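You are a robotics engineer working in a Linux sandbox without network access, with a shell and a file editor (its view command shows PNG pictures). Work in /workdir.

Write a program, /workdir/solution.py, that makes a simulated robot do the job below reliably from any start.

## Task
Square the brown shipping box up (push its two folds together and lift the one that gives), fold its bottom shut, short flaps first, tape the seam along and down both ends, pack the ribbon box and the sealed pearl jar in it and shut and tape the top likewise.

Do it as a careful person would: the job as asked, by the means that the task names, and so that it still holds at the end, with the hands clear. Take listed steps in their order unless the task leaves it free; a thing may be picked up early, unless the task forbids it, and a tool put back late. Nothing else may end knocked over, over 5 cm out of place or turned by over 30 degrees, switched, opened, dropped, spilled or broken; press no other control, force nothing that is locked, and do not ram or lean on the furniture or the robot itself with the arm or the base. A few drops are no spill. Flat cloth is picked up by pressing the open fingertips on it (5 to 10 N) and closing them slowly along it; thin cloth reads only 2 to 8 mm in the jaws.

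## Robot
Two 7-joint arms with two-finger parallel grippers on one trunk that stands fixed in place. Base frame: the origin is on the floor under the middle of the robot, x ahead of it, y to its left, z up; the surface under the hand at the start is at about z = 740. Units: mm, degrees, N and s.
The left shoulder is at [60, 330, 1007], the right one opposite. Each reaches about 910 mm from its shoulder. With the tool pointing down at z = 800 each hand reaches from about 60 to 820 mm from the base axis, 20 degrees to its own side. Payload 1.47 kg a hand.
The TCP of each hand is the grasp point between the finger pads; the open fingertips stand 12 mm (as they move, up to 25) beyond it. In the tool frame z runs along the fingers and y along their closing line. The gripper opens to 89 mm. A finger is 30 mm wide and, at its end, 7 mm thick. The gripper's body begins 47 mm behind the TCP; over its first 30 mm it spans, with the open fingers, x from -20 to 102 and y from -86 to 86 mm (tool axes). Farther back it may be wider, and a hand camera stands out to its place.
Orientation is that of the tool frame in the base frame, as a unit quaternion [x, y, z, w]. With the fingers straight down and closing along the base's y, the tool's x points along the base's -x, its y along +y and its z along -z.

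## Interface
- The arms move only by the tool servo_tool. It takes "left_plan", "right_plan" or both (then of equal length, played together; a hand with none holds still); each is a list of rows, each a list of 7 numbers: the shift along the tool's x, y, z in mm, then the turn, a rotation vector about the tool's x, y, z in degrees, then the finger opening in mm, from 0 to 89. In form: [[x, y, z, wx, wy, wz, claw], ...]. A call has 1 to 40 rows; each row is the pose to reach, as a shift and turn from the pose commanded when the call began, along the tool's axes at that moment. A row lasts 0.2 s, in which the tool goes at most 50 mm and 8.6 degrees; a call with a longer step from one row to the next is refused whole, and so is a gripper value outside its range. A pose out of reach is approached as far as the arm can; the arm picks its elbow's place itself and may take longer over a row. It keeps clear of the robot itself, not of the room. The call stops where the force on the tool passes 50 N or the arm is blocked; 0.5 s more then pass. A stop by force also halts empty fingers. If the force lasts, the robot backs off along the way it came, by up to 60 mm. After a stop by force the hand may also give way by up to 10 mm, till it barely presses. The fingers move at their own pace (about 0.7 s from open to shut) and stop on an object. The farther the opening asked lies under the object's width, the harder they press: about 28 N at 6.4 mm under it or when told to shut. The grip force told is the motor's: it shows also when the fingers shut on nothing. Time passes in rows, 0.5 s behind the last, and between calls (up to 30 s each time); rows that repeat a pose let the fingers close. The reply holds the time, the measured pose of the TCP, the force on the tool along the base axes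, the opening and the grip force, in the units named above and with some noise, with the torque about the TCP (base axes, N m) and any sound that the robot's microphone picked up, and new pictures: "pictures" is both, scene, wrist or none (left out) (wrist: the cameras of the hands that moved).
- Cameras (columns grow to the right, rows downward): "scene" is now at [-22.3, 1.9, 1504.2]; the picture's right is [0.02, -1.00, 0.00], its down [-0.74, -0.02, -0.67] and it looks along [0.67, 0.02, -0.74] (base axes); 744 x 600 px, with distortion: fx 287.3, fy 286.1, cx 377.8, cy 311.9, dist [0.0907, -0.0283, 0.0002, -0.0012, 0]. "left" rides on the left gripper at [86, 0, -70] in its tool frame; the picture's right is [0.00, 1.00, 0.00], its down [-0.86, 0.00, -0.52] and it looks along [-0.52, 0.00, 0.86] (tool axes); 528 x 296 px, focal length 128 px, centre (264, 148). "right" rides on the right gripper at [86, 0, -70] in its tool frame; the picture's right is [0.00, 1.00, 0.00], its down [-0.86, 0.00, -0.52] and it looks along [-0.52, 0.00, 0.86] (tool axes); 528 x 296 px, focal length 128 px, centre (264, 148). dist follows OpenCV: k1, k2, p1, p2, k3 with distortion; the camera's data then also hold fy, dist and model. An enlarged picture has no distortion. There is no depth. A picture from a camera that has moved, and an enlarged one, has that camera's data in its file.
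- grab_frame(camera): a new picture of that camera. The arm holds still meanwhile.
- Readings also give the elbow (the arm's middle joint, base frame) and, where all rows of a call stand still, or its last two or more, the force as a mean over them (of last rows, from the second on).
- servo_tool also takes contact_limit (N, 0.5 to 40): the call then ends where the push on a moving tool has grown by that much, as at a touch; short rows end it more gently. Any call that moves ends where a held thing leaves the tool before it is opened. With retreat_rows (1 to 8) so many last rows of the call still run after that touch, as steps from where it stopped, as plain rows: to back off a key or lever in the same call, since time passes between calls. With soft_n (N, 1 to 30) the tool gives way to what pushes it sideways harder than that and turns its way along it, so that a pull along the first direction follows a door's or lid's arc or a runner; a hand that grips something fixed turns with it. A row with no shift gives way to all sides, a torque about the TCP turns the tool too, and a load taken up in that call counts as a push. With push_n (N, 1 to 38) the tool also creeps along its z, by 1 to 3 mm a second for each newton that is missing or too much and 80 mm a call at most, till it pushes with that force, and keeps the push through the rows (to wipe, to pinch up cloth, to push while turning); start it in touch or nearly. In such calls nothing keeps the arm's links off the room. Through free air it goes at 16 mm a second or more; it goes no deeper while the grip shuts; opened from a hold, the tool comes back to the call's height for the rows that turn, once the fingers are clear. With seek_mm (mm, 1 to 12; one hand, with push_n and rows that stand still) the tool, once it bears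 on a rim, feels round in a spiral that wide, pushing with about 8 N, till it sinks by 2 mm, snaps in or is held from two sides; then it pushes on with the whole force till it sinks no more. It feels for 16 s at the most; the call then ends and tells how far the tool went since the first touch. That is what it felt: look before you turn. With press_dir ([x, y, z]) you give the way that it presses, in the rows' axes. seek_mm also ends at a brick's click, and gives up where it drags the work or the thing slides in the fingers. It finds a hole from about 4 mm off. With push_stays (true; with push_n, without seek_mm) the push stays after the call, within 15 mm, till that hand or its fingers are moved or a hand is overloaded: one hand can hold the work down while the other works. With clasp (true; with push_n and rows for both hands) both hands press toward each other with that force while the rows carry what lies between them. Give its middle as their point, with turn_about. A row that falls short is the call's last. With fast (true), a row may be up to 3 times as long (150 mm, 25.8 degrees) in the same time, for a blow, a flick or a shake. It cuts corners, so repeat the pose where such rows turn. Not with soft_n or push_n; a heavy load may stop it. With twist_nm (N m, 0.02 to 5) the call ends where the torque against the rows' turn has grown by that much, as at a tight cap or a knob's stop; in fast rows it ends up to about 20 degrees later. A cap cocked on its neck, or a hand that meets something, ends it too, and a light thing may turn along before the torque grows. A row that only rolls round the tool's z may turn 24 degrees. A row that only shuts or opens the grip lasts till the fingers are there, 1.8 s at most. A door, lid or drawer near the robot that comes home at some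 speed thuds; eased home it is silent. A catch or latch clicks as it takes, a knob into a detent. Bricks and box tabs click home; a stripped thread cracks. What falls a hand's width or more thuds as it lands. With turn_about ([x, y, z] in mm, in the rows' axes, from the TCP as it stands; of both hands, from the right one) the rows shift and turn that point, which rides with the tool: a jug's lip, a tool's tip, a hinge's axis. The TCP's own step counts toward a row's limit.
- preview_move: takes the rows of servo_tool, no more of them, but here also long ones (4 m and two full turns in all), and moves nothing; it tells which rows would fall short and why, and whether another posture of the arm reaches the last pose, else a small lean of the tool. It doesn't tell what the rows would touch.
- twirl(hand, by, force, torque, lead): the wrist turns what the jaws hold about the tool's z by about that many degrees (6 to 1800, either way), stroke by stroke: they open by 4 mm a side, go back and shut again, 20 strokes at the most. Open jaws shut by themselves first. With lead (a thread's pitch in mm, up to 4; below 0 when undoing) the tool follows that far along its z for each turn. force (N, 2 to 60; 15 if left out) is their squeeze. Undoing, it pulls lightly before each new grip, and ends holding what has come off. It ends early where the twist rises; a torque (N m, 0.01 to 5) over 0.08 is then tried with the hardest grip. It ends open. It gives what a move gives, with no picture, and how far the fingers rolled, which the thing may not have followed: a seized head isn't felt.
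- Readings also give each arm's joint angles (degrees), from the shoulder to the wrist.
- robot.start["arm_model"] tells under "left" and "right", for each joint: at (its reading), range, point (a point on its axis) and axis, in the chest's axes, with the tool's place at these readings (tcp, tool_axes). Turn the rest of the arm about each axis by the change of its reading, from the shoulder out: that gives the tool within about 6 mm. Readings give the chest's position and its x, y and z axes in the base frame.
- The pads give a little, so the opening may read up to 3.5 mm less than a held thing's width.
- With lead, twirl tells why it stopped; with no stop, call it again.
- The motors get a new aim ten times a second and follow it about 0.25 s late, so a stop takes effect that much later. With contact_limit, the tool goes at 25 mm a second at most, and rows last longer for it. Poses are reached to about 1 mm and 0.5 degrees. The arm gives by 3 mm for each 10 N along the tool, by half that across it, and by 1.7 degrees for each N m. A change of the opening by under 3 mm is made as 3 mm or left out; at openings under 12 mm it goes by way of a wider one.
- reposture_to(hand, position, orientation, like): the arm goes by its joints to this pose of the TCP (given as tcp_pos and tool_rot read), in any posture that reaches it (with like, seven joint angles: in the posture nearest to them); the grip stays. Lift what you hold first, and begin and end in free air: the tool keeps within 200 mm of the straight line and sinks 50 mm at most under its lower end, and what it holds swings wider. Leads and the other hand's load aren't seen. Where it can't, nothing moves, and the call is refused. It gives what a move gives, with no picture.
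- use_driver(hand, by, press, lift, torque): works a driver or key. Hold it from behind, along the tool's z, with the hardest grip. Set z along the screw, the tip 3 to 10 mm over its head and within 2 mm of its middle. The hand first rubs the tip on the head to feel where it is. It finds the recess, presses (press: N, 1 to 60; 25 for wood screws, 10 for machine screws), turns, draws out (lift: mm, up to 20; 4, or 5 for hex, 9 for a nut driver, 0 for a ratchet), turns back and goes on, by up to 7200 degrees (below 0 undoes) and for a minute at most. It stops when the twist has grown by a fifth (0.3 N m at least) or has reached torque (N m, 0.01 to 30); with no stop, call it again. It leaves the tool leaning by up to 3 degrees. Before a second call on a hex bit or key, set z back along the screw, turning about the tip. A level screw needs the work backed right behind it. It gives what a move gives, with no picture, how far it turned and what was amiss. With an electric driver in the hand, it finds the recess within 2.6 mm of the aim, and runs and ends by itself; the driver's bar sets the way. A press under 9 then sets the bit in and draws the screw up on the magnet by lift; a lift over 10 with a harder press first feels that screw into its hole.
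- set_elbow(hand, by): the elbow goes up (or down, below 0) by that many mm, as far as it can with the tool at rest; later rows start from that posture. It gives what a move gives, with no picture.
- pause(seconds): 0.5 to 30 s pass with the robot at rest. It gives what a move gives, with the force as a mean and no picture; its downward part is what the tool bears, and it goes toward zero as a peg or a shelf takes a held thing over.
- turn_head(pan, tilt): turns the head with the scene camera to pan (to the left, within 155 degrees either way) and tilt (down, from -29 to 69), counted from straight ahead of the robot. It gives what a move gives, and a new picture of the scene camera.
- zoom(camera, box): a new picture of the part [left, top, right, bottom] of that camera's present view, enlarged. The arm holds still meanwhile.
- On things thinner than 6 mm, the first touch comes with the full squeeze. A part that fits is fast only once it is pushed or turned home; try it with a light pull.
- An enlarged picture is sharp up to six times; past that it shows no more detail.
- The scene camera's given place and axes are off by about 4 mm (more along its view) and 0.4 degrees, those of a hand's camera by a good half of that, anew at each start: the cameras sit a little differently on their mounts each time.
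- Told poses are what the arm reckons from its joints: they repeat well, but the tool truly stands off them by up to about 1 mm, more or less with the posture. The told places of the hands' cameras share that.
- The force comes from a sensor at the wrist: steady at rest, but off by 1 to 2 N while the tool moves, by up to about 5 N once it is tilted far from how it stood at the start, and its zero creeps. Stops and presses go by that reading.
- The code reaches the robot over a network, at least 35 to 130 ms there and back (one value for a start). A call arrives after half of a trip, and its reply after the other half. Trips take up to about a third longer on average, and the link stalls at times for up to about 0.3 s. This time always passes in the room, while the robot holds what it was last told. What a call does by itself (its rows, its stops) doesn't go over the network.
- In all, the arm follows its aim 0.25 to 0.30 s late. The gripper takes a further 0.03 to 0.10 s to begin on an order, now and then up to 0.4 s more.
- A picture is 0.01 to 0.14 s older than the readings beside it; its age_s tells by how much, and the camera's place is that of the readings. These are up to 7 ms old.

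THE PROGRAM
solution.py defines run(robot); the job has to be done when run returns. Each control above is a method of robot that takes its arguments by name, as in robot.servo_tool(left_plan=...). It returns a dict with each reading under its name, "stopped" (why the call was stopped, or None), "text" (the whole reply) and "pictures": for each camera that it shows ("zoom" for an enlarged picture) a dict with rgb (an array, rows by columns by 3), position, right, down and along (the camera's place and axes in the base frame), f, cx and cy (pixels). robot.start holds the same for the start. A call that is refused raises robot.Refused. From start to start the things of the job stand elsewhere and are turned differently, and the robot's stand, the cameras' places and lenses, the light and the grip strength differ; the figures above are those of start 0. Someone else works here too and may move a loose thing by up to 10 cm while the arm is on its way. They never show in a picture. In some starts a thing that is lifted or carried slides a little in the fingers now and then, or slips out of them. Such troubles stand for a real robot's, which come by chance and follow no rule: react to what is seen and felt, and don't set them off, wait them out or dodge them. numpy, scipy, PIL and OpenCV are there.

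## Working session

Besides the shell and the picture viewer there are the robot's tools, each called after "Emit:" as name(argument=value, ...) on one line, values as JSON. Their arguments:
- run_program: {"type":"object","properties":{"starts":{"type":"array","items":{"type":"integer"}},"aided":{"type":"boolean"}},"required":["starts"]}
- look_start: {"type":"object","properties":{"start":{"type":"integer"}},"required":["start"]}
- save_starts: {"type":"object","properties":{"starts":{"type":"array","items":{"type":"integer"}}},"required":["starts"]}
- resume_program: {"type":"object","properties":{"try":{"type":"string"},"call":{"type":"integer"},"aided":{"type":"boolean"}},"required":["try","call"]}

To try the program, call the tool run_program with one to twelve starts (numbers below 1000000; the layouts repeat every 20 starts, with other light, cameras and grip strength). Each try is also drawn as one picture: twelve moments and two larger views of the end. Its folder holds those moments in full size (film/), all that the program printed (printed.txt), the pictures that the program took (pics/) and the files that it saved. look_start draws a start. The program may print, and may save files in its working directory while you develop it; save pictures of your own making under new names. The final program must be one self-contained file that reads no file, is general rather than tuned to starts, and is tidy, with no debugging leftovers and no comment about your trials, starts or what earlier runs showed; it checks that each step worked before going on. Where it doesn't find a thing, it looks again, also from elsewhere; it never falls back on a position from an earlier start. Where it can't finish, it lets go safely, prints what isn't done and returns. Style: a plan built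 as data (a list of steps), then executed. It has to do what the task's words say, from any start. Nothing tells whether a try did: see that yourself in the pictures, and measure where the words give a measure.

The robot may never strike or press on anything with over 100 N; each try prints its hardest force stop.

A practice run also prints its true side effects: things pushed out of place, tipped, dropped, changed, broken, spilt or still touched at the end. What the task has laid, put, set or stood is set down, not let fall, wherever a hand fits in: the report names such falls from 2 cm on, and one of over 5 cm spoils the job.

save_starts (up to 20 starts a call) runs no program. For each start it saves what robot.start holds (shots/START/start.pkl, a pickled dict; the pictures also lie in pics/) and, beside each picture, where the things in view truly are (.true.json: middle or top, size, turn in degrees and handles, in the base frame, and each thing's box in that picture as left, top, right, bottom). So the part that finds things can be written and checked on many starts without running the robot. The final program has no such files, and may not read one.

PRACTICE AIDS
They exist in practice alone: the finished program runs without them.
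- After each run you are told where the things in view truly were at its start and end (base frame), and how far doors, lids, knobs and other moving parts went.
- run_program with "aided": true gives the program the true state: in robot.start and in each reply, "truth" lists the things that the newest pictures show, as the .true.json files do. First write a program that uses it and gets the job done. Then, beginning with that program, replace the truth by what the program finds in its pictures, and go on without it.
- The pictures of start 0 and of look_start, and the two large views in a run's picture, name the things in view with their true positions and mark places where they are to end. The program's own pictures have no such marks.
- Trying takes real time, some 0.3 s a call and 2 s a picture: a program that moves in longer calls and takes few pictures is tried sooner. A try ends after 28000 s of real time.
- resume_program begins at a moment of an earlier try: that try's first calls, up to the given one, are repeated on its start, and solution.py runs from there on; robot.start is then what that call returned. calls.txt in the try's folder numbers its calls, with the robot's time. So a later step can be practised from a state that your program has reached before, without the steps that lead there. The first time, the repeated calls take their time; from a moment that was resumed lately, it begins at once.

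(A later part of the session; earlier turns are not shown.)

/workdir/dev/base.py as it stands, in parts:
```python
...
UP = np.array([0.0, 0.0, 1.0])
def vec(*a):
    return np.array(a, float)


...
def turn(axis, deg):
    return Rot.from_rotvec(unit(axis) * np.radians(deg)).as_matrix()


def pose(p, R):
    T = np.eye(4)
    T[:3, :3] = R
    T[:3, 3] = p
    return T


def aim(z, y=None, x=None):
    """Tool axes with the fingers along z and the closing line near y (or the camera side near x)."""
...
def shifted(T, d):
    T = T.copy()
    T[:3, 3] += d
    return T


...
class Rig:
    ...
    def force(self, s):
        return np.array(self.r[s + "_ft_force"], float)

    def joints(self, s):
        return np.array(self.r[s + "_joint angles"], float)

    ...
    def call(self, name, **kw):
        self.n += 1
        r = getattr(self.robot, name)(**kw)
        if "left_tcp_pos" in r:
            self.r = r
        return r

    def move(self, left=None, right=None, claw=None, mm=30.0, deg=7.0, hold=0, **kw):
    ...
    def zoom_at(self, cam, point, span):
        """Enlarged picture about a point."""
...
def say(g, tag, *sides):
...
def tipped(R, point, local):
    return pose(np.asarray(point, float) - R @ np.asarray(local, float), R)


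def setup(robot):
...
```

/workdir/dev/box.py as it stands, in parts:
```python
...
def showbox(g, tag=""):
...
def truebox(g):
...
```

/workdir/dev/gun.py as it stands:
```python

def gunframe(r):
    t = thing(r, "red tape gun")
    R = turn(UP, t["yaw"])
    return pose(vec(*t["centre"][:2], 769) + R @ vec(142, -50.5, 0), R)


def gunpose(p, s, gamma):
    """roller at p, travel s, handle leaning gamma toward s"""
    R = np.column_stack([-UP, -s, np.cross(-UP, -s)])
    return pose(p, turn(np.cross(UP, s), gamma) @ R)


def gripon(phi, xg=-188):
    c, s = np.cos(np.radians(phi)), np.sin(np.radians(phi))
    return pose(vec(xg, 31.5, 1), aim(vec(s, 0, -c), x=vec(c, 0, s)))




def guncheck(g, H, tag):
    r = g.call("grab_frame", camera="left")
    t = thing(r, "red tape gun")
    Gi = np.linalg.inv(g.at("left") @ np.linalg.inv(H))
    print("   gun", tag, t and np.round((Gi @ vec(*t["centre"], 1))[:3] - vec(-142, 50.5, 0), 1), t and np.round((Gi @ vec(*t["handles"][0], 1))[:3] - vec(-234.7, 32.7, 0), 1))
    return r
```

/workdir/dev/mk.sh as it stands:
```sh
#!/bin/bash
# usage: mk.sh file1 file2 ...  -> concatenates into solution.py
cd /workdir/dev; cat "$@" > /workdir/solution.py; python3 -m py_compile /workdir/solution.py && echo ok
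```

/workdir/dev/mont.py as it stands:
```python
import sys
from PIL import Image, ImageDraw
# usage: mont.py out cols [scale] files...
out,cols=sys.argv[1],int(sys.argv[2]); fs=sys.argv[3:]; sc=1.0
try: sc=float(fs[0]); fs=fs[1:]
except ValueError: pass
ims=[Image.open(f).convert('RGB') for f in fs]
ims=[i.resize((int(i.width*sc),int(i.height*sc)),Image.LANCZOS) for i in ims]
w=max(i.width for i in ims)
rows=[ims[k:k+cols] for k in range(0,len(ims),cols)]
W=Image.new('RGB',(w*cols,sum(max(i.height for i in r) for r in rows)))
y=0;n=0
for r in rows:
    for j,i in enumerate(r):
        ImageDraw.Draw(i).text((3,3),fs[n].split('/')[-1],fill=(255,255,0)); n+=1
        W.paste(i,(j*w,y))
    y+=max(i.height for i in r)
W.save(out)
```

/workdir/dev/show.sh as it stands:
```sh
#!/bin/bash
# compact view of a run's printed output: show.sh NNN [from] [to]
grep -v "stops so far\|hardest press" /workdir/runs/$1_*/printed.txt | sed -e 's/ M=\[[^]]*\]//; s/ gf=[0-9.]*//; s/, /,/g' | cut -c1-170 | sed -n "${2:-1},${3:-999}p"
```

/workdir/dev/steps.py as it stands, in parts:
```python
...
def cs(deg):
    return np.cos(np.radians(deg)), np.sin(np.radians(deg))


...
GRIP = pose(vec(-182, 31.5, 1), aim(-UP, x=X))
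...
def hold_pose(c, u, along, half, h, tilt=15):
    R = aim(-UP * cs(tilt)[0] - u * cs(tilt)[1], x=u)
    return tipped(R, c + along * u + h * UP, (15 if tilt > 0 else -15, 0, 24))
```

View /workdir/runs/025_start0/film.png

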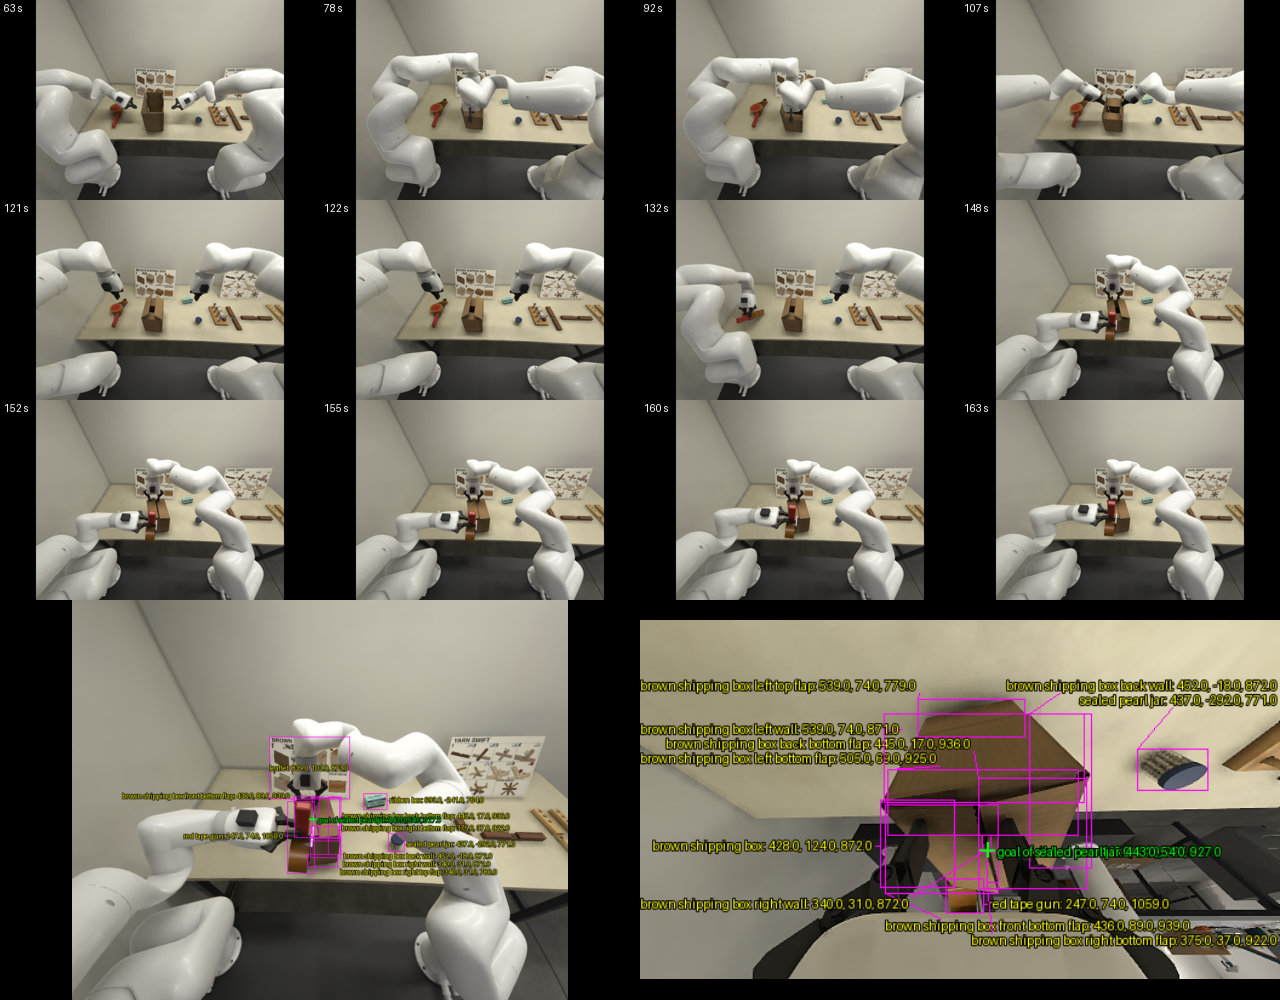

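```bash
cd /workdir; ls runs/025_start0/pics runs/025_start0/film; cat runs/025_start0/calls.txt | sed -n '69,100p' | cut -c1-150; for r in 014 015 016; do grep -h "gun" runs/${r}_start0/printed.txt | head -8; done; cat dev/e12.py | head -60
```

```text
runs/025_start0/film:
00_63s.png
01_78s.png
02_92s.png
03_107s.png
04_121s.png
05_122s.png
06_132s.png
07_148s.png
08_152s.png
09_155s.png
10_160s.png
11_163s.png

runs/025_start0/pics:
091_zoom.json
091_zoom.png
092_scene.json
092_scene.png
093_scene.json
093_scene.png
102_left.json
102_left.png
105_scene.json
105_scene.png
107_scene.json
107_scene.png
109_scene.json
109_scene.png
111_scene.json
111_scene.png
113_scene.json
113_scene.png
114_zoom.json
114_zoom.png
116_scene.json
116_scene.png
117_left.json
117_left.png
119_scene.json
119_scene.png
121_scene.json
121_scene.png
122_zoom.json
122_zoom.png
69 121.5 s zoom
70 121.6 s grab_frame
71 121.7 s grab_frame
72 123.9 s servo_tool
73 126.3 s servo_tool
74 128.0 s servo_tool
75 131.8 s servo_tool
76 134.0 s servo_tool
77 140.9 s servo_tool
78 141.0 s grab_frame
79 144.5 s servo_tool
80 147.4 s servo_tool
81 147.5 s grab_frame
82 149.9 s servo_tool
83 149.9 s grab_frame
84 151.5 s servo_tool
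85 151.6 s grab_frame
86 153.5 s servo_tool
87 153.5 s grab_frame
88 154.7 s servo_tool
89 154.8 s grab_frame
90 154.8 s zoom
91 157.2 s servo_tool
92 157.3 s grab_frame
93 157.3 s grab_frame
94 160.1 s servo_tool
95 160.2 s grab_frame
96 163.0 s servo_tool
97 163.0 s grab_frame
98 163.1 s zoom
   gun grip [ 0.4 -2.4  0.4] [ 0.3 -1.8  0.4]
   gun 20 [ 0.3 -2.4  0.1] [ 0.1 -2.1  0.6]
   gun 45 [ 1.  -2.  -1.2] [-0.1 -1.1  2.4]
   gun 70 [-1.  -1.9  1.2] [-1.5 -1.4 -2.4]
   gun over [-1.  -1.6  2. ] [-2.  -1.1 -2.2]
   gun end [-1.9 -1.3  1.6] [-1.9 -1.1 -3.2]
   gun end [59.8 -9.  34.9] [68.1 -2.5 -6.3]
[{'name': 'ribbon box', 'centre': [693.0, -241.0, 764.0], 'size': [100.0, 48.0, 48.0], 'yaw': -74.0, 'tilt': 0, 'foot_top_z': [740.0, 788.0]}, {'name': 'sealed pearl jar', 'centre': [437.0, -292.0, 771.0], 'size': [53.0, 53.0, 62.0], 'yaw': 25.0, 'tilt': 0, 'foot_top_z': [740.0, 802.0]}, {'name': 'red tape gun', 'centre': [475.0, 128.0, 892.0], 'size': [307.0, 125.0, 58.0], 'yaw': 21.0, 'tilt': 65, 'foot_top_z': [732.0, 1052.0], 'handles': [[434.0, 96.0, 971.0]]}, {'name': 'yarn peg', 'centre': [445.0, -465.0, 789.0], 'size': [20.0, 20.0, 90.0], 'yaw': 90.0, 'tilt': 0, 'foot_top_z': [744.0, 834.0]}, {'name': 'yarn peg', 'centre': [495.0, -465.0, 789.0], 'size': [20.0, 20.0, 90.0], 'yaw': 90.0, 'tilt': 0, 'foot_top_z': [744.0, 834.0]}]
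   gun end [-1.2 -1.7  0.6] [-2.1 -1.7 -4. ]
[{'name': 'red tape gun', 'centre': [441.0, 120.0, 954.0], 'size': [307.0, 125.0, 58.0], 'yaw': 81.0, 'tilt': 88, 'foot_top_z': [789.0, 1120.0], 'handles': [[437.0, 79.0, 1040.0]]}, {'name': 'leaflet', 'centre': [839.0, 103.0, 873.0], 'size': [420.0, 193.0, 265.0], 'yaw': -94.0, 'tilt': 0, 'foot_top_z': [740.0, 1005.0]}]

def run(robot):
    g = setup(robot)
    a = np.radians(-107); u = vec(np.cos(a), np.sin(a), 0); v = np.cross(UP, u)
    c = vec(492, 160, 818)
    g.move(left=[shifted(g.cmd["left"], -25 * u + 30 * UP), shifted(g.cmd["left"], -45 * u + 120 * UP)], right=shifted(g.cmd["right"], 10 * u + 30 * UP))
    lean = unit(UP + v)
    P = lambda half: claspose(c, u, half, lean)
    g.move(left=shifted(P(140)["left"], 60 * UP), right=shifted(P(140)["right"], 60 * UP), claw={"left": 60, "right": 60}); say(g, "pre")
    lean = unit(UP + v)
    g.move(**P(125)); say(g, "near")
    showbox(g)
    g.move(**P(108), mm=4, hold=2); say(g, 108)
    for half in (104, 101, 98, 95):
        g.move(**P(half), mm=2, hold=2); print(half, g.force("left") @ u, g.force("right") @ u)
        if g.force("right") @ u > 5: break
    showbox(g)
    base = dict(g.cmd)
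    c2 = vec(420, 100, 740 + 70 + 61)
    def at(p, roll, yaw):
        M = pose(p, turn(UP, yaw) @ turn(u, roll)) @ pose(-c, np.eye(3))
        return {s: M @ base[s] for s in SIDES}
    def run_(keys, **kw):
        W = [at(*k) for k in keys]
        return g.move(left=[w["left"] for w in W], right=[w["right"] for w in W], **kw)
    top = vec(440, 110, 915)
    run_([(c + 30 * UP, 0, 0), (top, -10, 17)], mm=12, deg=4); say(g, "up"); showbox(g)
    run_([(top, -k, 17) for k in range(10, 91, 10)], mm=20, deg=5); say(g, "rolled"); showbox(g)
    run_([(c2 + 15 * UP, -90, 17)], mm=10)
    run_([(c2 - 10 * UP, -90, 17)], mm=2, contact_limit=2); say(g, "down"); showbox(g)
    Y = vec(0, 1, 0)
    g.move(left=shifted(g.cmd["left"], 40 * Y), right=shifted(g.cmd["right"], -40 * Y), mm=5, hold=2); showbox(g)
    g.zoom_at("scene", c2, 400)
```

```bash
cd /workdir; python3 dev/mont.py pics/m.png 2 runs/025_start0/pics/102_left.png runs/025_start0/pics/117_left.png runs/025_start0/pics/114_zoom.png runs/025_start0/pics/122_zoom.png
```

```text
(no output)
```

View /workdir/pics/m.png

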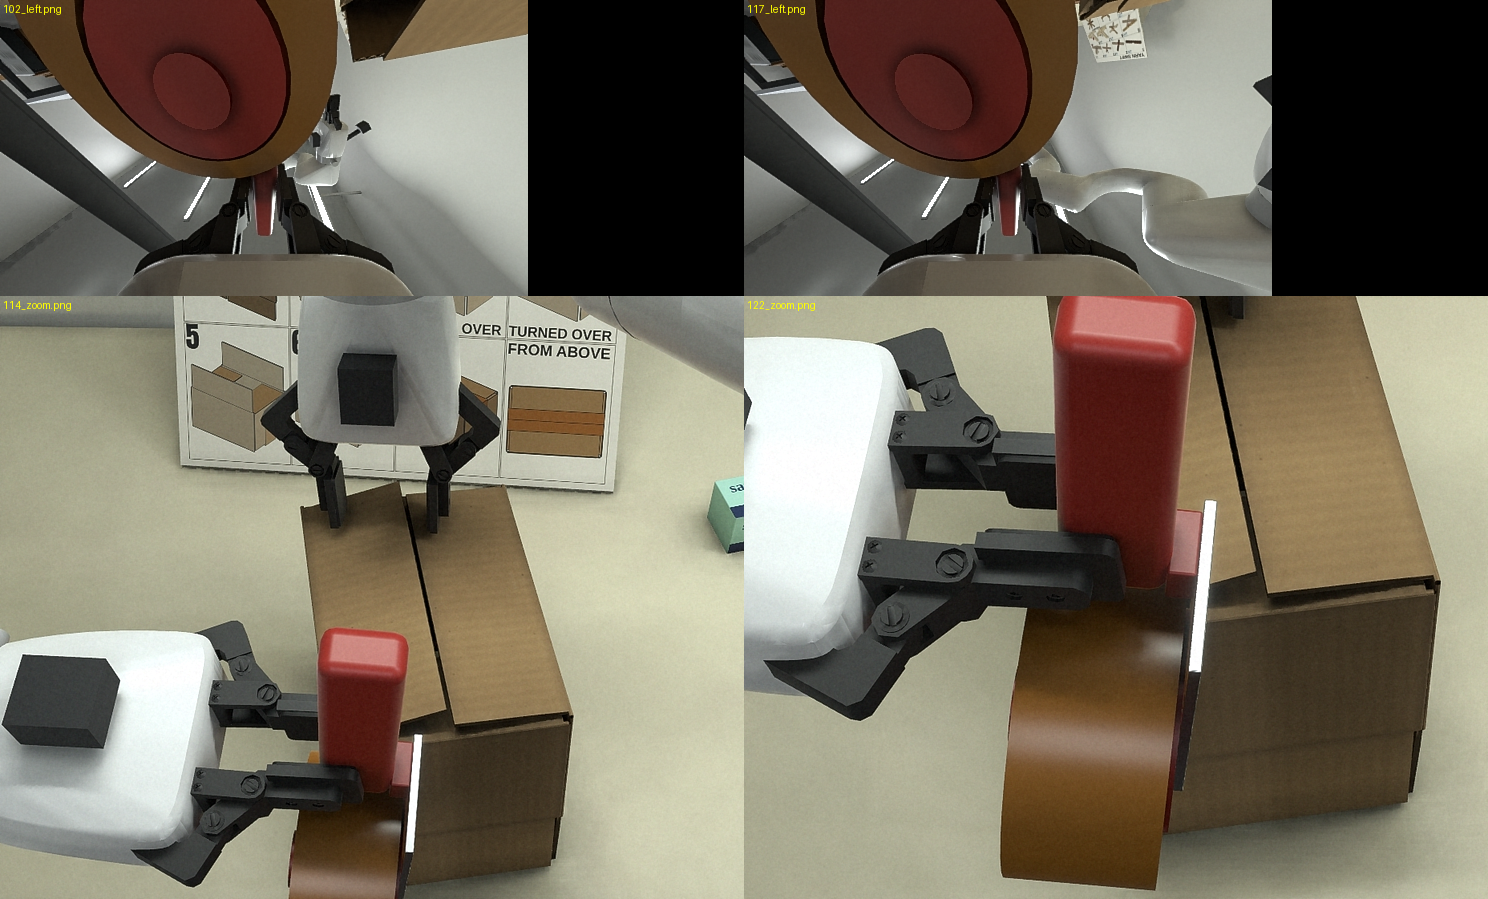

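```bash
cd /workdir/dev; cat > e17.py <<'EOF'

def run(robot):
    g = setup(robot)
    r = g.call("grab_frame", camera="scene"); G = gunframe(r)
    c, u = truebox(g); top = vec(*c[:2], 935)
    T = G @ GRIP
    g.move(left=shifted(T, 120 * UP), claw={"left": 60})
    g.move(left=T, mm=15, hold=1)
    g.move(claw={"left": 0}, hold=3); guncheck(g, GRIP, "grip")
    def raised(a, yaw=0):
        R = turn(UP, yaw) @ turn(G[:3, 1], a) @ G[:3, :3]
        low = -10 * cs(a)[1] - 29 * cs(a)[0]
        Gp = pose(vec(0, 0, 740 - low), R) @ GRIP
        return shifted(Gp, vec(*(T[:2, 3] - Gp[:2, 3]), 0) - X * a / 90 * 80)
    prev = 0
    for a in (20, 40, 60):
        g.move(left=[raised(b) for b in np.linspace(prev, a, 4)[1:]], mm=12, deg=5); prev = a
        say(g, a, "left"); guncheck(g, GRIP, a)
    g.move(left=shifted(raised(70, 20), 30 * UP), mm=12, deg=5); guncheck(g, GRIP, 70)
    P = lambda s, h, gam: gunpose(top + s * u + h * UP, u, gam) @ GRIP
    g.move(left=[shifted(P(-160, -30, 0), 250 * Y + 30 * X), shifted(P(-160, -30, 0), 110 * Y), P(-140, -50, -5)], mm=20, deg=6, hold=2); say(g, "start", "left"); guncheck(g, GRIP, "start")
    print(np.round(g.joints("left")))
    H = lambda h: hold_pose(top, u, 70, 0, h)
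    g.move(right=H(90), claw={"right": 60})
    g.move(right=H(30), mm=6, hold=2); say(g, "h30", "right"); showbox(g)
    for h in (-2, -8, -12):
        g.move(right=H(h), mm=3, hold=2); say(g, h, "right"); showbox(g)
    for s in (-122, -118, -115, -112, -109):
        g.move(left=P(s, -50, -5), mm=2, hold=2); say(g, s)
        if g.force("left") @ u < -4: break
    guncheck(g, GRIP, "wall")
    g.move(left=P(s, 0, -5), mm=3, hold=2); say(g, "up"); showbox(g)
    for a in (30, 60, 90):
        g.move(left=P(s + 12 * (1 - cs(a)[0]), 10 * cs(a)[1], -5), mm=3, hold=2); say(g, a)
    g.move(left=P(-50, 8, 0), mm=5, hold=2); say(g, "top"); showbox(g)
    g.zoom_at("scene", top - 100 * u, 250)
EOF
./mk.sh base.py kin.py box.py gun.py steps.py e17.py
```

```text
ok
```

Emit:
resume_program(try="024_start0", call=69, aided=true)

```text
start 0: the program ran to its end; ended at 175 s after 39 calls; force stops 0; side effects: order carton back bottom is still touched; order carton front bottom is still touched; tape gun is still touched; picture: runs/026_start0/film.png
truly, at the start (base frame, mm): ribbon box middle [693.0, -241.0, 764.0], turned -74.0 degrees; brown shipping box inside top [450.0, 205.0, 813.0], turned -107.0 degrees; sealed pearl jar middle [437.0, -292.0, 771.0], turned 25.0 degrees; red tape gun middle [521.0, 445.0, 769.0], turned 2.0 degrees; brown shipping box left wall middle [511.0, 218.0, 748.0], turned to 2.0 degrees (shut 90.0, open 0.0); upper foot middle [500.0, -615.0, 753.0], turned -2.0 degrees; swift spindle middle [465.0, -517.0, 790.0], turned 90.0 degrees; brown shipping box left bottom flap middle [423.0, 245.0, 748.0], turned to 0.0 degrees (shut 90.0, open 0.0); brown shipping box left top flap middle [599.0, 190.0, 748.0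], turned to 0.0 degrees (shut 90.0, open 0.0); bearing ring middle [525.0, -517.0, 768.0], turned 90.0 degrees; yarn peg middle [445.0, -465.0, 789.0], turned 90.0 degrees; yarn peg middle [495.0, -465.0, 789.0], turned 90.0 degrees; brown shipping box front bottom flap middle [410.0, 218.0, 742.0], turned to 0.0 degrees (shut 90.0, open 0.0); brown shipping box front top flap middle [594.0, 160.0, 742.0], turned to 0.0 degrees (shut 90.0, open 0.0); yarn peg middle [545.0, -465.0, 789.0], turned 90.0 degrees; bearing ring middle [585.0, -517.0, 768.0], turned 90.0 degrees
truly, at the end (base frame, mm): brown shipping box middle [451.0, 156.0, 871.0], turned 178.0 degrees; ribbon box middle [693.0, -241.0, 764.0], turned -74.0 degrees; brown shipping box inside top [449.0, 84.0, 926.0], turned 178.0 degrees; sealed pearl jar middle [437.0, -292.0, 771.0], turned 25.0 degrees; brown shipping box left bottom flap middle [512.0, 84.0, 922.0], turned to 99.5 degrees (shut 90.0, open 0.0); red tape gun middle [347.0, 86.0, 1087.0], turned 55.0 degrees; brown shipping box front bottom flap middle [450.0, 120.0, 932.0], turned to 90.6 degrees (shut 90.0, open 0.0); brown shipping box back bottom flap middle [441.0, 48.0, 932.0], turned to 90.7 degrees (shut 90.0, open 0.0); brown shipping box left wall middle [547.0, 81.0, 871.0], turned to 87.2 degrees (shut 90.0, open 0.0); brown shipping box back wall middle [440.0, 13.0, 871.0], turned to 92.8 degrees (shut 90.0, open 0.0); brown shipping box right bottom flap middle [378.0, 85.0, 921.0], turned to 101.8 degrees (shut 90.0, open 0.0); brown shipping box left top flap middle [547.0, 81.0, 779.0], turned to 0.0 degrees (shut 90.0, open 0.0); brown shipping box right wall middle [343.0, 88.0, 871.0], turned to 87.2 degrees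 (shut 90.0, open 0.0); brown shipping box front top flap middle [451.0, 155.0, 775.0], turned to 1.5 degrees (shut 90.0, open 0.0); brown shipping box back top flap middle [440.0, 13.0, 775.0], turned to 0.8 degrees (shut 90.0, open 0.0); brown shipping box right top flap middle [344.0, 88.0, 779.0], turned to -0.0 degrees (shut 90.0, open 0.0)
truly, parts that move: brown shipping box left wall turns from 90 (shut) to 0 (open) degrees: 2 at the start, 2 to 87.2 on the way, 87.2 at the end; brown shipping box left bottom flap turns from 90 (shut) to 0 (open) degrees: 0 at the start, 0 to 100.1 on the way, 99.5 at the end; brown shipping box left top flap turns from 90 (shut) to 0 (open) degrees: 0 at the start, 0 to 0 on the way, 0 at the end; brown shipping box front bottom flap turns from 90 (shut) to 0 (open) degrees: 0 at the start, 0 to 90.6 on the way, 90.6 at the end; brown shipping box front top flap turns from 90 (shut) to 0 (open) degrees: 0 at the start, 0 to 1.6 on the way, 1.5 at the end; brown shipping box back bottom flap turns from 90 (shut) to 0 (open) degrees: 48.6 at the start, 48.6 to 90.7 on the way, 90.7 at the end; brown shipping box right bottom flap turns from 90 (shut) to 0 (open) degrees: 101.9 at the start, 101.8 to 101.9 on the way, 101.8 at the end; brown shipping box back wall turns from 90 (shut) to 0 (open) degrees: 92.8 at the start, 92.8 to 92.8 on the way, 92.8 at the end
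  0] F[ 0.1 -0.3 -3.6] w22
   gun 20 [ 0.9 -1.9  0.2] [ 0.1 -1.4 -0.2]
[9] 40 |l d[-1 -1  1] F[ 0.3 -0.2 -3.9] w22
   gun 40 [-0.1 -2.2  0.6] [-0.3 -1.8 -0. ]
[11] 60 |l d[0 0 0] F[ 0.4 -0.1 -3.8] w22
   gun 60 [-0.5 -1.4 -0.2] [-1.  -1.3 -1.2]
   gun 70 [ 0.3 -1.4  0.8] [-1.1 -1.5 -0.1]
[15] start |l d[ 1 -1 -1] F[ 1.7 -0.7 -4.1] w22
   gun start [ 0.4 -1.  -0.9] [-0.8 -0.5 -2.1]
[-14. -47.   9. 172.  89. 102.  49.]
[18] h30 |r d[0 0 0] F[0.5 0.  2.3] w60
[19]  {'lbf': 100.1, 'fbf': 50.5, 'bbf': 50.9, 'lw': 87.2, 'rbf': 101.9, 'ftf': 1.6} {'f': [451, 157, 871, 178.0, 90], 'inside': [448, 85, 926, 178.0, None]}
[20] -2 |r d[0 1 4] F[ 0.  -0.1  7.8] w61
[21]  {'lbf': 99.9, 'fbf': 79.7, 'bbf': 81.2, 'lw': 87.2, 'rbf': 101.8, 'ftf': 1.5, 'btf': 0.8} {'f': [451, 156, 871, 178.0, 90], 'inside': [448, 84, 926, 178.0, None]}
[22] -8 |r d[0 1 6] F[ 0.5 -0.1  9.7] w61
[23]  {'lbf': 99.8, 'fbf': 85.6, 'bbf': 86.8, 'lw': 87.2, 'rbf': 101.8, 'ftf': 1.5, 'btf': 0.8} {'f': [451, 156, 871, 178.0, 90], 'inside': [448, 84, 926, 178.0, None]}
[24] -12 |r d[0 1 7] F[-0.2  0.  11.3] w61
[25]  {'lbf': 99.8, 'fbf': 89.2, 'bbf': 90.6, 'lw': 87.2, 'rbf': 101.8, 'ftf': 1.5, 'btf': 0.8} {'f': [451, 156, 871, 178.0, 90], 'inside': [448, 84, 926, 178.0, None]}
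[26] -122 |l d[ 0 -1  0] F[ 1.6 -0.6 -4. ] w22 |r d[0 1 7] F[-0.2 -0.1 11.2] w61
[27] -118 |l d[ 0 -1  0] F[ 1.5 -0.5 -3.9] w22 |r d[0 1 7] F[-0.1  0.  11.4] w61
[28] -115 |l d[ 0 -1 -1] F[-0.9 -0.2 -4. ] w22 |r d[0 1 7] F[ 0.1  0.  11.4] w61
    heard: rip
[29] -112 |l d[-1 -1 -1] F[-2.  -0.3 -3.7] w22 |r d[1 1 7] F[ 0.9  0.2 11.1] w61
[30] -109 |l d[-1 -1 -2] F[-3.4 -0.3 -3.7] w22 |r d[2 1 7] F[ 2.   0.2 10.7] w61
   gun wall [-0.  -0.6 -1.2] [-0.4 -1.5 -1.8]
[32] up |l d[-1 -2 -2] F[-2.8 -0.1 -3.6] w22 |r d[2 1 7] F[ 2.6 -0.1 10.7] w61
    heard: rip, rip
[33]  {'lbf': 99.7, 'fbf': 90.6, 'bbf': 90.6, 'lw': 87.2, 'rbf': 101.8, 'ftf': 1.4, 'btf': 0.8} {'f': [452, 156, 872, 178.0, 90], 'inside': [450, 84, 927, 178.0, None]}
[34] 30 |l d[-1 -1 -1] F[-1.  -0.6 -2.9] w22 |r d[0 1 7] F[ 0.3 -0.4 11.4] w61
    heard: rip
[35] 60 |l d[ 1 -1  1] F[ 0.8 -0.7  1. ] w22 |r d[0 1 7] F[ 0.2 -0.4 11.1] w61
[36] 90 |l d[ 1 -1  0] F[ 1.5 -0.7 -2.9] w22 |r d[0 1 7] F[-0.1 -0.4 11.4] w61
[37] top |l d[ 1 -1  2] F[0.8 0.  3.6] w22 |r d[0 1 7] F[ 0.1 -0.4 11.2] w61
    heard: rip
[38]  {'lbf': 99.5, 'fbf': 90.6, 'bbf': 90.7, 'lw': 87.2, 'rbf': 101.8, 'ftf': 1.5, 'btf': 0.8} {'f': [451, 156, 871, 178.0, 90], 'inside': [449, 84, 926, 178.0, None]}
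```

```bash
cd /workdir; f=$(ls runs/026_start0/pics/*zoom.png | tail -1); python3 dev/mont.py pics/m.png 2 $f runs/026_start0/film/11*.png; grep -n "heard" -B1 runs/026_start0/printed.txt | head -20; tail -3 runs/026_start0/calls.txt
```

```text
24-[28] -115 |l d[ 0 -1 -1] F[-0.9 -0.2 -4. ] w22 |r d[0 1 7] F[ 0.1  0.  11.4] w61
25:    heard: rip
--
29-[32] up |l d[-1 -2 -2] F[-2.8 -0.1 -3.6] w22 |r d[2 1 7] F[ 2.6 -0.1 10.7] w61
30:    heard: rip, rip
--
32-[34] 30 |l d[-1 -1 -1] F[-1.  -0.6 -2.9] w22 |r d[0 1 7] F[ 0.3 -0.4 11.4] w61
33:    heard: rip
--
36-[37] top |l d[ 1 -1  2] F[0.8 0.  3.6] w22 |r d[0 1 7] F[ 0.1 -0.4 11.2] w61
37:    heard: rip
106 175.1 s servo_tool
107 175.2 s grab_frame
108 175.2 s zoom
```

View /workdir/pics/m.png

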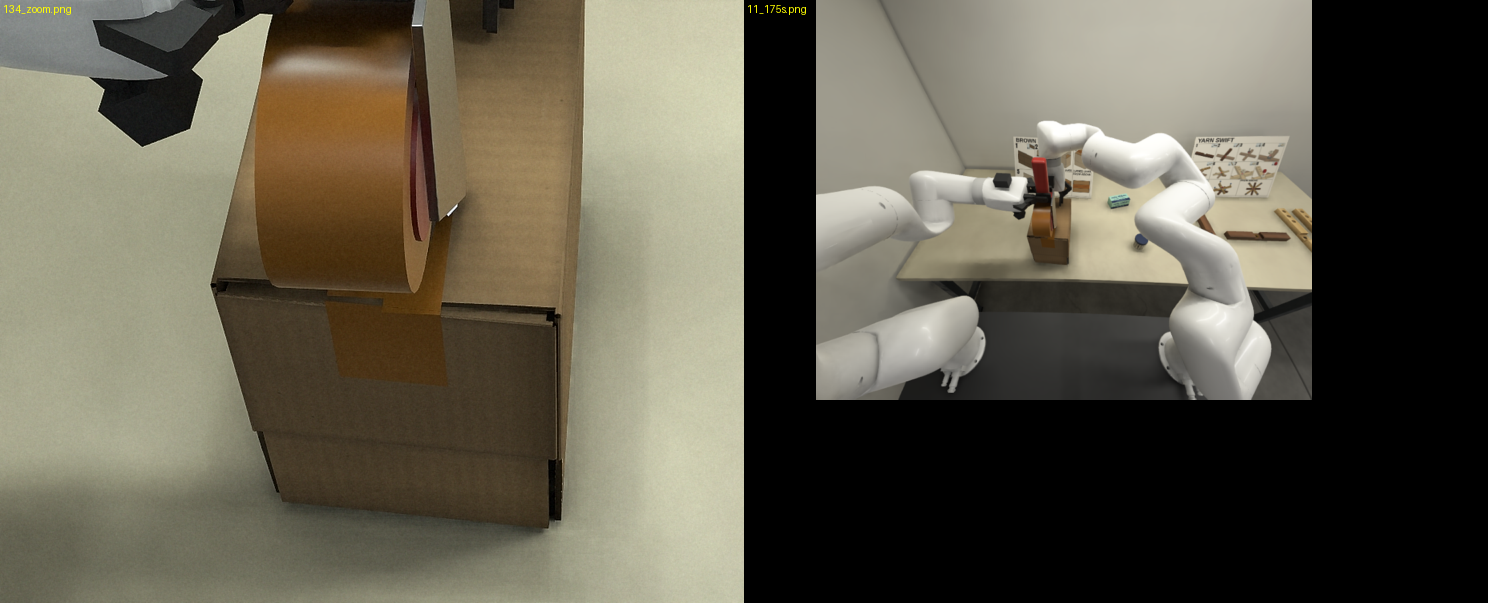

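```bash
cd /workdir/dev
cat > e18.py <<'EOF'

def run(robot):
    g = setup(robot)
    c, u = vec(445, 84, 871), vec(.9994, -.034, 0); top = vec(*c[:2], 935)
    P = lambda s, h, gam: gunpose(top + s * u + h * UP, u, gam) @ GRIP
    H = lambda h: hold_pose(top, u, 70, 0, h)
    g.move(left=P(-20, 7, 0), mm=5, hold=2); say(g, "top")
    g.move(right=H(20), mm=5, hold=2); say(g, "off"); showbox(g)
    g.move(right=[H(60), shifted(H(80), -200 * Y)])
    for s, gam in ((20, 10), (60, 30), (90, 50)):
        g.move(left=P(s, 7, gam), mm=5, deg=3, hold=2); say(g, s, "left"); showbox(g)
    g.zoom_at("scene", top, 300)
    R = aim(-UP * cs(30)[0] + Y * cs(30)[1], x=-Y)
    K = lambda h: tipped(R, top - 40 * u + h * UP, (0, 0, 24))
    g.move(right=pose(vec(400, -120, 1060), aim(-UP, x=X)), claw={"right": 0})
    R = aim(-UP * cs(30)[0] + Y * cs(30)[1], x=X)
    K = lambda h: tipped(R, top - 40 * u - 45 * Y + h * UP, (0, 0, 24))
    g.move(right=K(30)); g.move(right=K(-5), mm=4, hold=2); say(g, "hold"); showbox(g)
    for a in (0, 30, 60, 90):
        g.move(left=P(103 + 9 * cs(a)[1], -2 + 9 * cs(a)[0], 55), mm=3, deg=3, hold=2); say(g, a)
    showbox(g)
    for h in (-25, -52):
        g.move(left=P(112, h, 55), mm=3, hold=2); say(g, h); showbox(g)
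    print(np.round(g.joints("left")))
    for gam in (48, 42, 36, 30):
        g.move(left=P(112, -52, gam), mm=3, deg=2, hold=2); say(g, gam)
    g.move(left=P(140, -52, 50), mm=3, deg=3, hold=2); say(g, "away"); showbox(g)
    g.move(left=P(150, 40, 50), mm=6, hold=2); say(g, "up"); showbox(g)
    g.zoom_at("scene", top, 300)
EOF
./mk.sh base.py kin.py box.py gun.py steps.py e18.py
```

```text
ok
```

Emit:
resume_program(try="026_start0", call=108, aided=true)

```text
start 0: the program ran to its end; ended at 236 s after 33 calls; force stops 0; side effects: order carton back bottom is still touched; tape gun is still touched; picture: runs/027_start0/film.png
truly, at the start (base frame, mm): ribbon box middle [693.0, -241.0, 764.0], turned -74.0 degrees; brown shipping box inside top [450.0, 205.0, 813.0], turned -107.0 degrees; sealed pearl jar middle [437.0, -292.0, 771.0], turned 25.0 degrees; red tape gun middle [521.0, 445.0, 769.0], turned 2.0 degrees; brown shipping box left wall middle [511.0, 218.0, 748.0], turned to 2.0 degrees (shut 90.0, open 0.0); upper foot middle [500.0, -615.0, 753.0], turned -2.0 degrees; swift spindle middle [465.0, -517.0, 790.0], turned 90.0 degrees; brown shipping box left bottom flap middle [423.0, 245.0, 748.0], turned to 0.0 degrees (shut 90.0, open 0.0); brown shipping box left top flap middle [599.0, 190.0, 748.0], turned to 0.0 degrees (shut 90.0, open 0.0); bearing ring middle [525.0, -517.0, 768.0], turned 90.0 degrees; yarn peg middle [445.0, -465.0, 789.0], turned 90.0 degrees; yarn peg middle [495.0, -465.0, 789.0], turned 90.0 degrees; brown shipping box front bottom flap middle [410.0, 218.0, 742.0], turned to 0.0 degrees (shut 90.0, open 0.0); brown shipping box front top flap middle [594.0, 160.0, 742.0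], turned to 0.0 degrees (shut 90.0, open 0.0); yarn peg middle [545.0, -465.0, 789.0], turned 90.0 degrees; bearing ring middle [585.0, -517.0, 768.0], turned 90.0 degrees
truly, at the end (base frame, mm): brown shipping box middle [451.0, 158.0, 871.0], turned 178.0 degrees; brown shipping box inside top [449.0, 86.0, 926.0], turned 178.0 degrees; sealed pearl jar middle [437.0, -292.0, 771.0], turned 25.0 degrees; brown shipping box back bottom flap middle [441.0, 51.0, 932.0], turned to 90.7 degrees (shut 90.0, open 0.0); red tape gun middle [672.0, 76.0, 1101.0], turned 176.0 degrees; brown shipping box right bottom flap middle [379.0, 87.0, 921.0], turned to 101.8 degrees (shut 90.0, open 0.0); brown shipping box back wall middle [440.0, 15.0, 871.0], turned to 92.7 degrees (shut 90.0, open 0.0); brown shipping box front bottom flap middle [450.0, 122.0, 932.0], turned to 90.5 degrees (shut 90.0, open 0.0); brown shipping box right wall middle [344.0, 90.0, 871.0], turned to 87.3 degrees (shut 90.0, open 0.0); brown shipping box left bottom flap middle [512.0, 86.0, 925.0], turned to 95.1 degrees (shut 90.0, open 0.0); brown shipping box left wall middle [547.0, 83.0, 871.0], turned to 87.3 degrees (shut 90.0, open 0.0); brown shipping box back top flap middle [440.0, 14.0, 775.0], turned to -0.8 degrees (shut 90.0, open 0.0); brown shipping box right top flap middle [344.0, 90.0, 779.0], turned to -0.0 degrees (shut 90.0, open 0.0); brown shipping box front top flap middle [451.0, 156.0, 775.0], turned to 3.0 degrees (shut 90.0, open 0.0); leaflet middle [839.0, 103.0, 873.0], turned -94.0 degrees
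truly, parts that move: brown shipping box left wall turns from 90 (shut) to 0 (open) degrees: 2 at the start, 2 to 87.3 on the way, 87.3 at the end; brown shipping box left bottom flap turns from 90 (shut) to 0 (open) degrees: 0 at the start, 0 to 100.1 on the way, 95.1 at the end; brown shipping box left top flap turns from 90 (shut) to 0 (open) degrees: 0 at the start, 0 to 0 on the way, 0 at the end; brown shipping box front bottom flap turns from 90 (shut) to 0 (open) degrees: 0 at the start, 0 to 90.6 on the way, 90.5 at the end; brown shipping box front top flap turns from 90 (shut) to 0 (open) degrees: 0 at the start, 0 to 3.2 on the way, 3 at the end; brown shipping box back bottom flap turns from 90 (shut) to 0 (open) degrees: 48.6 at the start, 48.6 to 90.7 on the way, 90.7 at the end; brown shipping box right bottom flap turns from 90 (shut) to 0 (open) degrees: 101.9 at the start, 101.8 to 101.9 on the way, 101.8 at the end; brown shipping box back wall turns from 90 (shut) to 0 (open) degrees: 92.8 at the start, 92.7 to 92.8 on the way, 92.7 at the end
90.7, 'fbf': 90.5, 'lw': 87.2, 'rbf': 101.8, 'btf': 1.3, 'ftf': 0.9} {'f': [451, 155, 871, 178.0, 90], 'inside': [449, 84, 926, 178.0, None]}
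[9] 90 |l d[ 0 -1 -2] F[ 0.9 -0.4  3. ] w22
    heard: rip
[10]  {'bbf': 90.7, 'lbf': 98.3, 'lw': 87.2, 'fbf': 90.5, 'rbf': 101.8, 'btf': 1.3} {'f': [451, 155, 871, 178.0, 90], 'inside': [449, 84, 926, 178.0, None]}
[14] hold |l d[-1  0 -2] F[1.5 0.2 3.4] w22 |r d[-1  1  5] F[-5.9 -2.7 17.3] w0
[15]  {'bbf': 90.7, 'rbf': 101.8, 'fbf': 90.5, 'lbf': 98.3, 'lw': 87.2, 'ftf': 2.6} {'f': [451, 158, 871, 178.0, 90], 'inside': [449, 86, 926, 178.0, None]}
[16] 0 |l d[-1 -1 -2] F[ 1.3 -1.1  1.9] w22 |r d[-1  1  5] F[-5.4 -1.9 17.2] w0
    heard: rip
[17] 30 |l d[ 0 -1 -1] F[ 2.4 -0.8  2.8] w22 |r d[-1  2  5] F[-5.3 -1.7 17.1] w0
[18] 60 |l d[ 1  1 -4] F[ 5.5 -1.  -2.2] w22 |r d[-1  1  5] F[-5.6 -1.3 17.2] w0
    heard: rip
[19] 90 |l d[ 0  1 -6] F[ 4.  -0.9 -3.7] w22 |r d[-1  1  5] F[-5.4 -1.3 17.3] w0
[20]  {'bbf': 90.7, 'rbf': 101.8, 'fbf': 90.5, 'lbf': 97.5, 'lw': 87.2, 'btf': -0.9, 'ftf': 3.1} {'f': [451, 158, 871, 178.0, 90], 'inside': [449, 86, 926, 178.0, None]}
[21] -25 |l d[ 0  0 -3] F[ 4.6 -0.9 -3.5] w22 |r d[-1  1  5] F[-5.2 -1.3 17.3] w0
[22]  {'bbf': 90.7, 'rbf': 101.8, 'fbf': 90.5, 'lbf': 97.2, 'lw': 87.2, 'btf': -0.9, 'ftf': 3.1} {'f': [451, 158, 871, 178.0, 90], 'inside': [449, 86, 926, 178.0, None]}
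[23] -52 |l d[ 0 -1 -3] F[ 3.9 -0.6 -3.7] w22 |r d[-1  1  5] F[-5.1 -1.4 17.2] w0
[24]  {'bbf': 90.7, 'rbf': 101.8, 'fbf': 90.5, 'lbf': 96.9, 'lw': 87.2, 'btf': -0.9, 'ftf': 3.1} {'f': [451, 158, 871, 178.0, 90], 'inside': [449, 86, 926, 178.0, None]}
[ -8.  46.  14.  78.  81.  86. 111.]
[25] 48 |l d[-1 -1 -3] F[ 4.  -1.  -3.7] w22 |r d[-1  1  5] F[-5.  -1.4 17.1] w0
[26] 42 |l d[ 0 -1 -3] F[ 4.2 -0.8 -4.9] w22 |r d[-1  1  5] F[-5.  -1.5 17.3] w0
    heard: snap
[27] 36 |l d[ 0  0 -1] F[ 6.6 -2.  -2.9] w22 |r d[-1  2  5] F[-5.  -1.2 17.2] w0
[28] 30 |l d[2 0 1] F[ 8.9 -0.8  1.1] w22 |r d[-1  2  5] F[-5.  -1.3 17.3] w0
[29] away |l d[-1  0 -3] F[ 1.3 -0.6 -3.9] w22 |r d[-1  1  5] F[-4.6 -1.3 17.1] w0
[30]  {'bbf': 90.7, 'rbf': 101.8, 'fbf': 90.5, 'lbf': 95.5, 'lw': 87.3, 'btf': -0.8, 'ftf': 3.0} {'f': [451, 158, 871, 178.0, 90], 'inside': [449, 86, 926, 178.0, None]}
[31] up |l d[-1  0 -3] F[ 1.5 -0.6 -3.7] w22 |r d[-1  1  5] F[-4.7 -1.4 17.1] w0
[32]  {'bbf': 90.7, 'rbf': 101.8, 'fbf': 90.5, 'lbf': 95.2, 'lw': 87.3, 'btf': -0.8, 'ftf': 3.0} {'f': [451, 158, 871, 178.0, 90], 'inside': [449, 86, 926, 178.0, None]}
```

```bash
cd /workdir; dev/show.sh 027 1 14; python3 dev/mont.py pics/m.png 2 $(ls runs/027_start0/pics/*zoom.png | tail -2); tail -2 runs/027_start0/calls.txt
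```

```text
[1] top |l d[0 0 2] F[-0.2 -0.2 10. ] w22 |r d[0 0 0] F[ 0.5 -0.2 11. ] w61
    heard: rip
[2] off |l d[0 0 2] F[-0.1 -0.3  9.7] w22 |r d[-1 -1 -8] F[ 0.5  0.3 -0.4] w60
[3]  {'lbf': 99.1,'fbf': 90.6,'bbf': 90.7,'lw': 87.2,'rbf': 101.8,'ftf': 1.0,'btf': 1.2} {'f': [451,156,871,178.0,90],'inside': [449,84,926,178.0,None]}
[5] 20 |l d[0 0 3] F[ 0.  -0.3  9.6] w22
    heard: rip,rip,rip
[6]  {'fbf': 90.6,'bbf': 90.7,'lbf': 98.7,'rbf': 101.8,'lw': 87.2,'btf': 1.1,'ftf': 1.1} {'f': [451,156,871,178.0,90],'inside': [449,84,926,178.0,None]}
[7] 60 |l d[-1  0  0] F[ 0.6 -0.9  6.5] w22
    heard: rip,rip
[8]  {'lbf': 98.4,'bbf': 90.7,'fbf': 90.5,'lw': 87.2,'rbf': 101.8,'btf': 1.3,'ftf': 0.9} {'f': [451,155,871,178.0,90],'inside': [449,84,926,178.0,None]}
[9] 90 |l d[ 0 -1 -2] F[ 0.9 -0.4  3. ] w22
    heard: rip
[10]  {'bbf': 90.7,'lbf': 98.3,'lw': 87.2,'fbf': 90.5,'rbf': 101.8,'btf': 1.3} {'f': [451,155,871,178.0,90],'inside': [449,84,926,178.0,None]}
[14] hold |l d[-1  0 -2] F[1.5 0.2 3.4] w22 |r d[-1  1  5] F[-5.9 -2.7 17.3] w0
140 236.2 s grab_frame
141 236.2 s zoom
```

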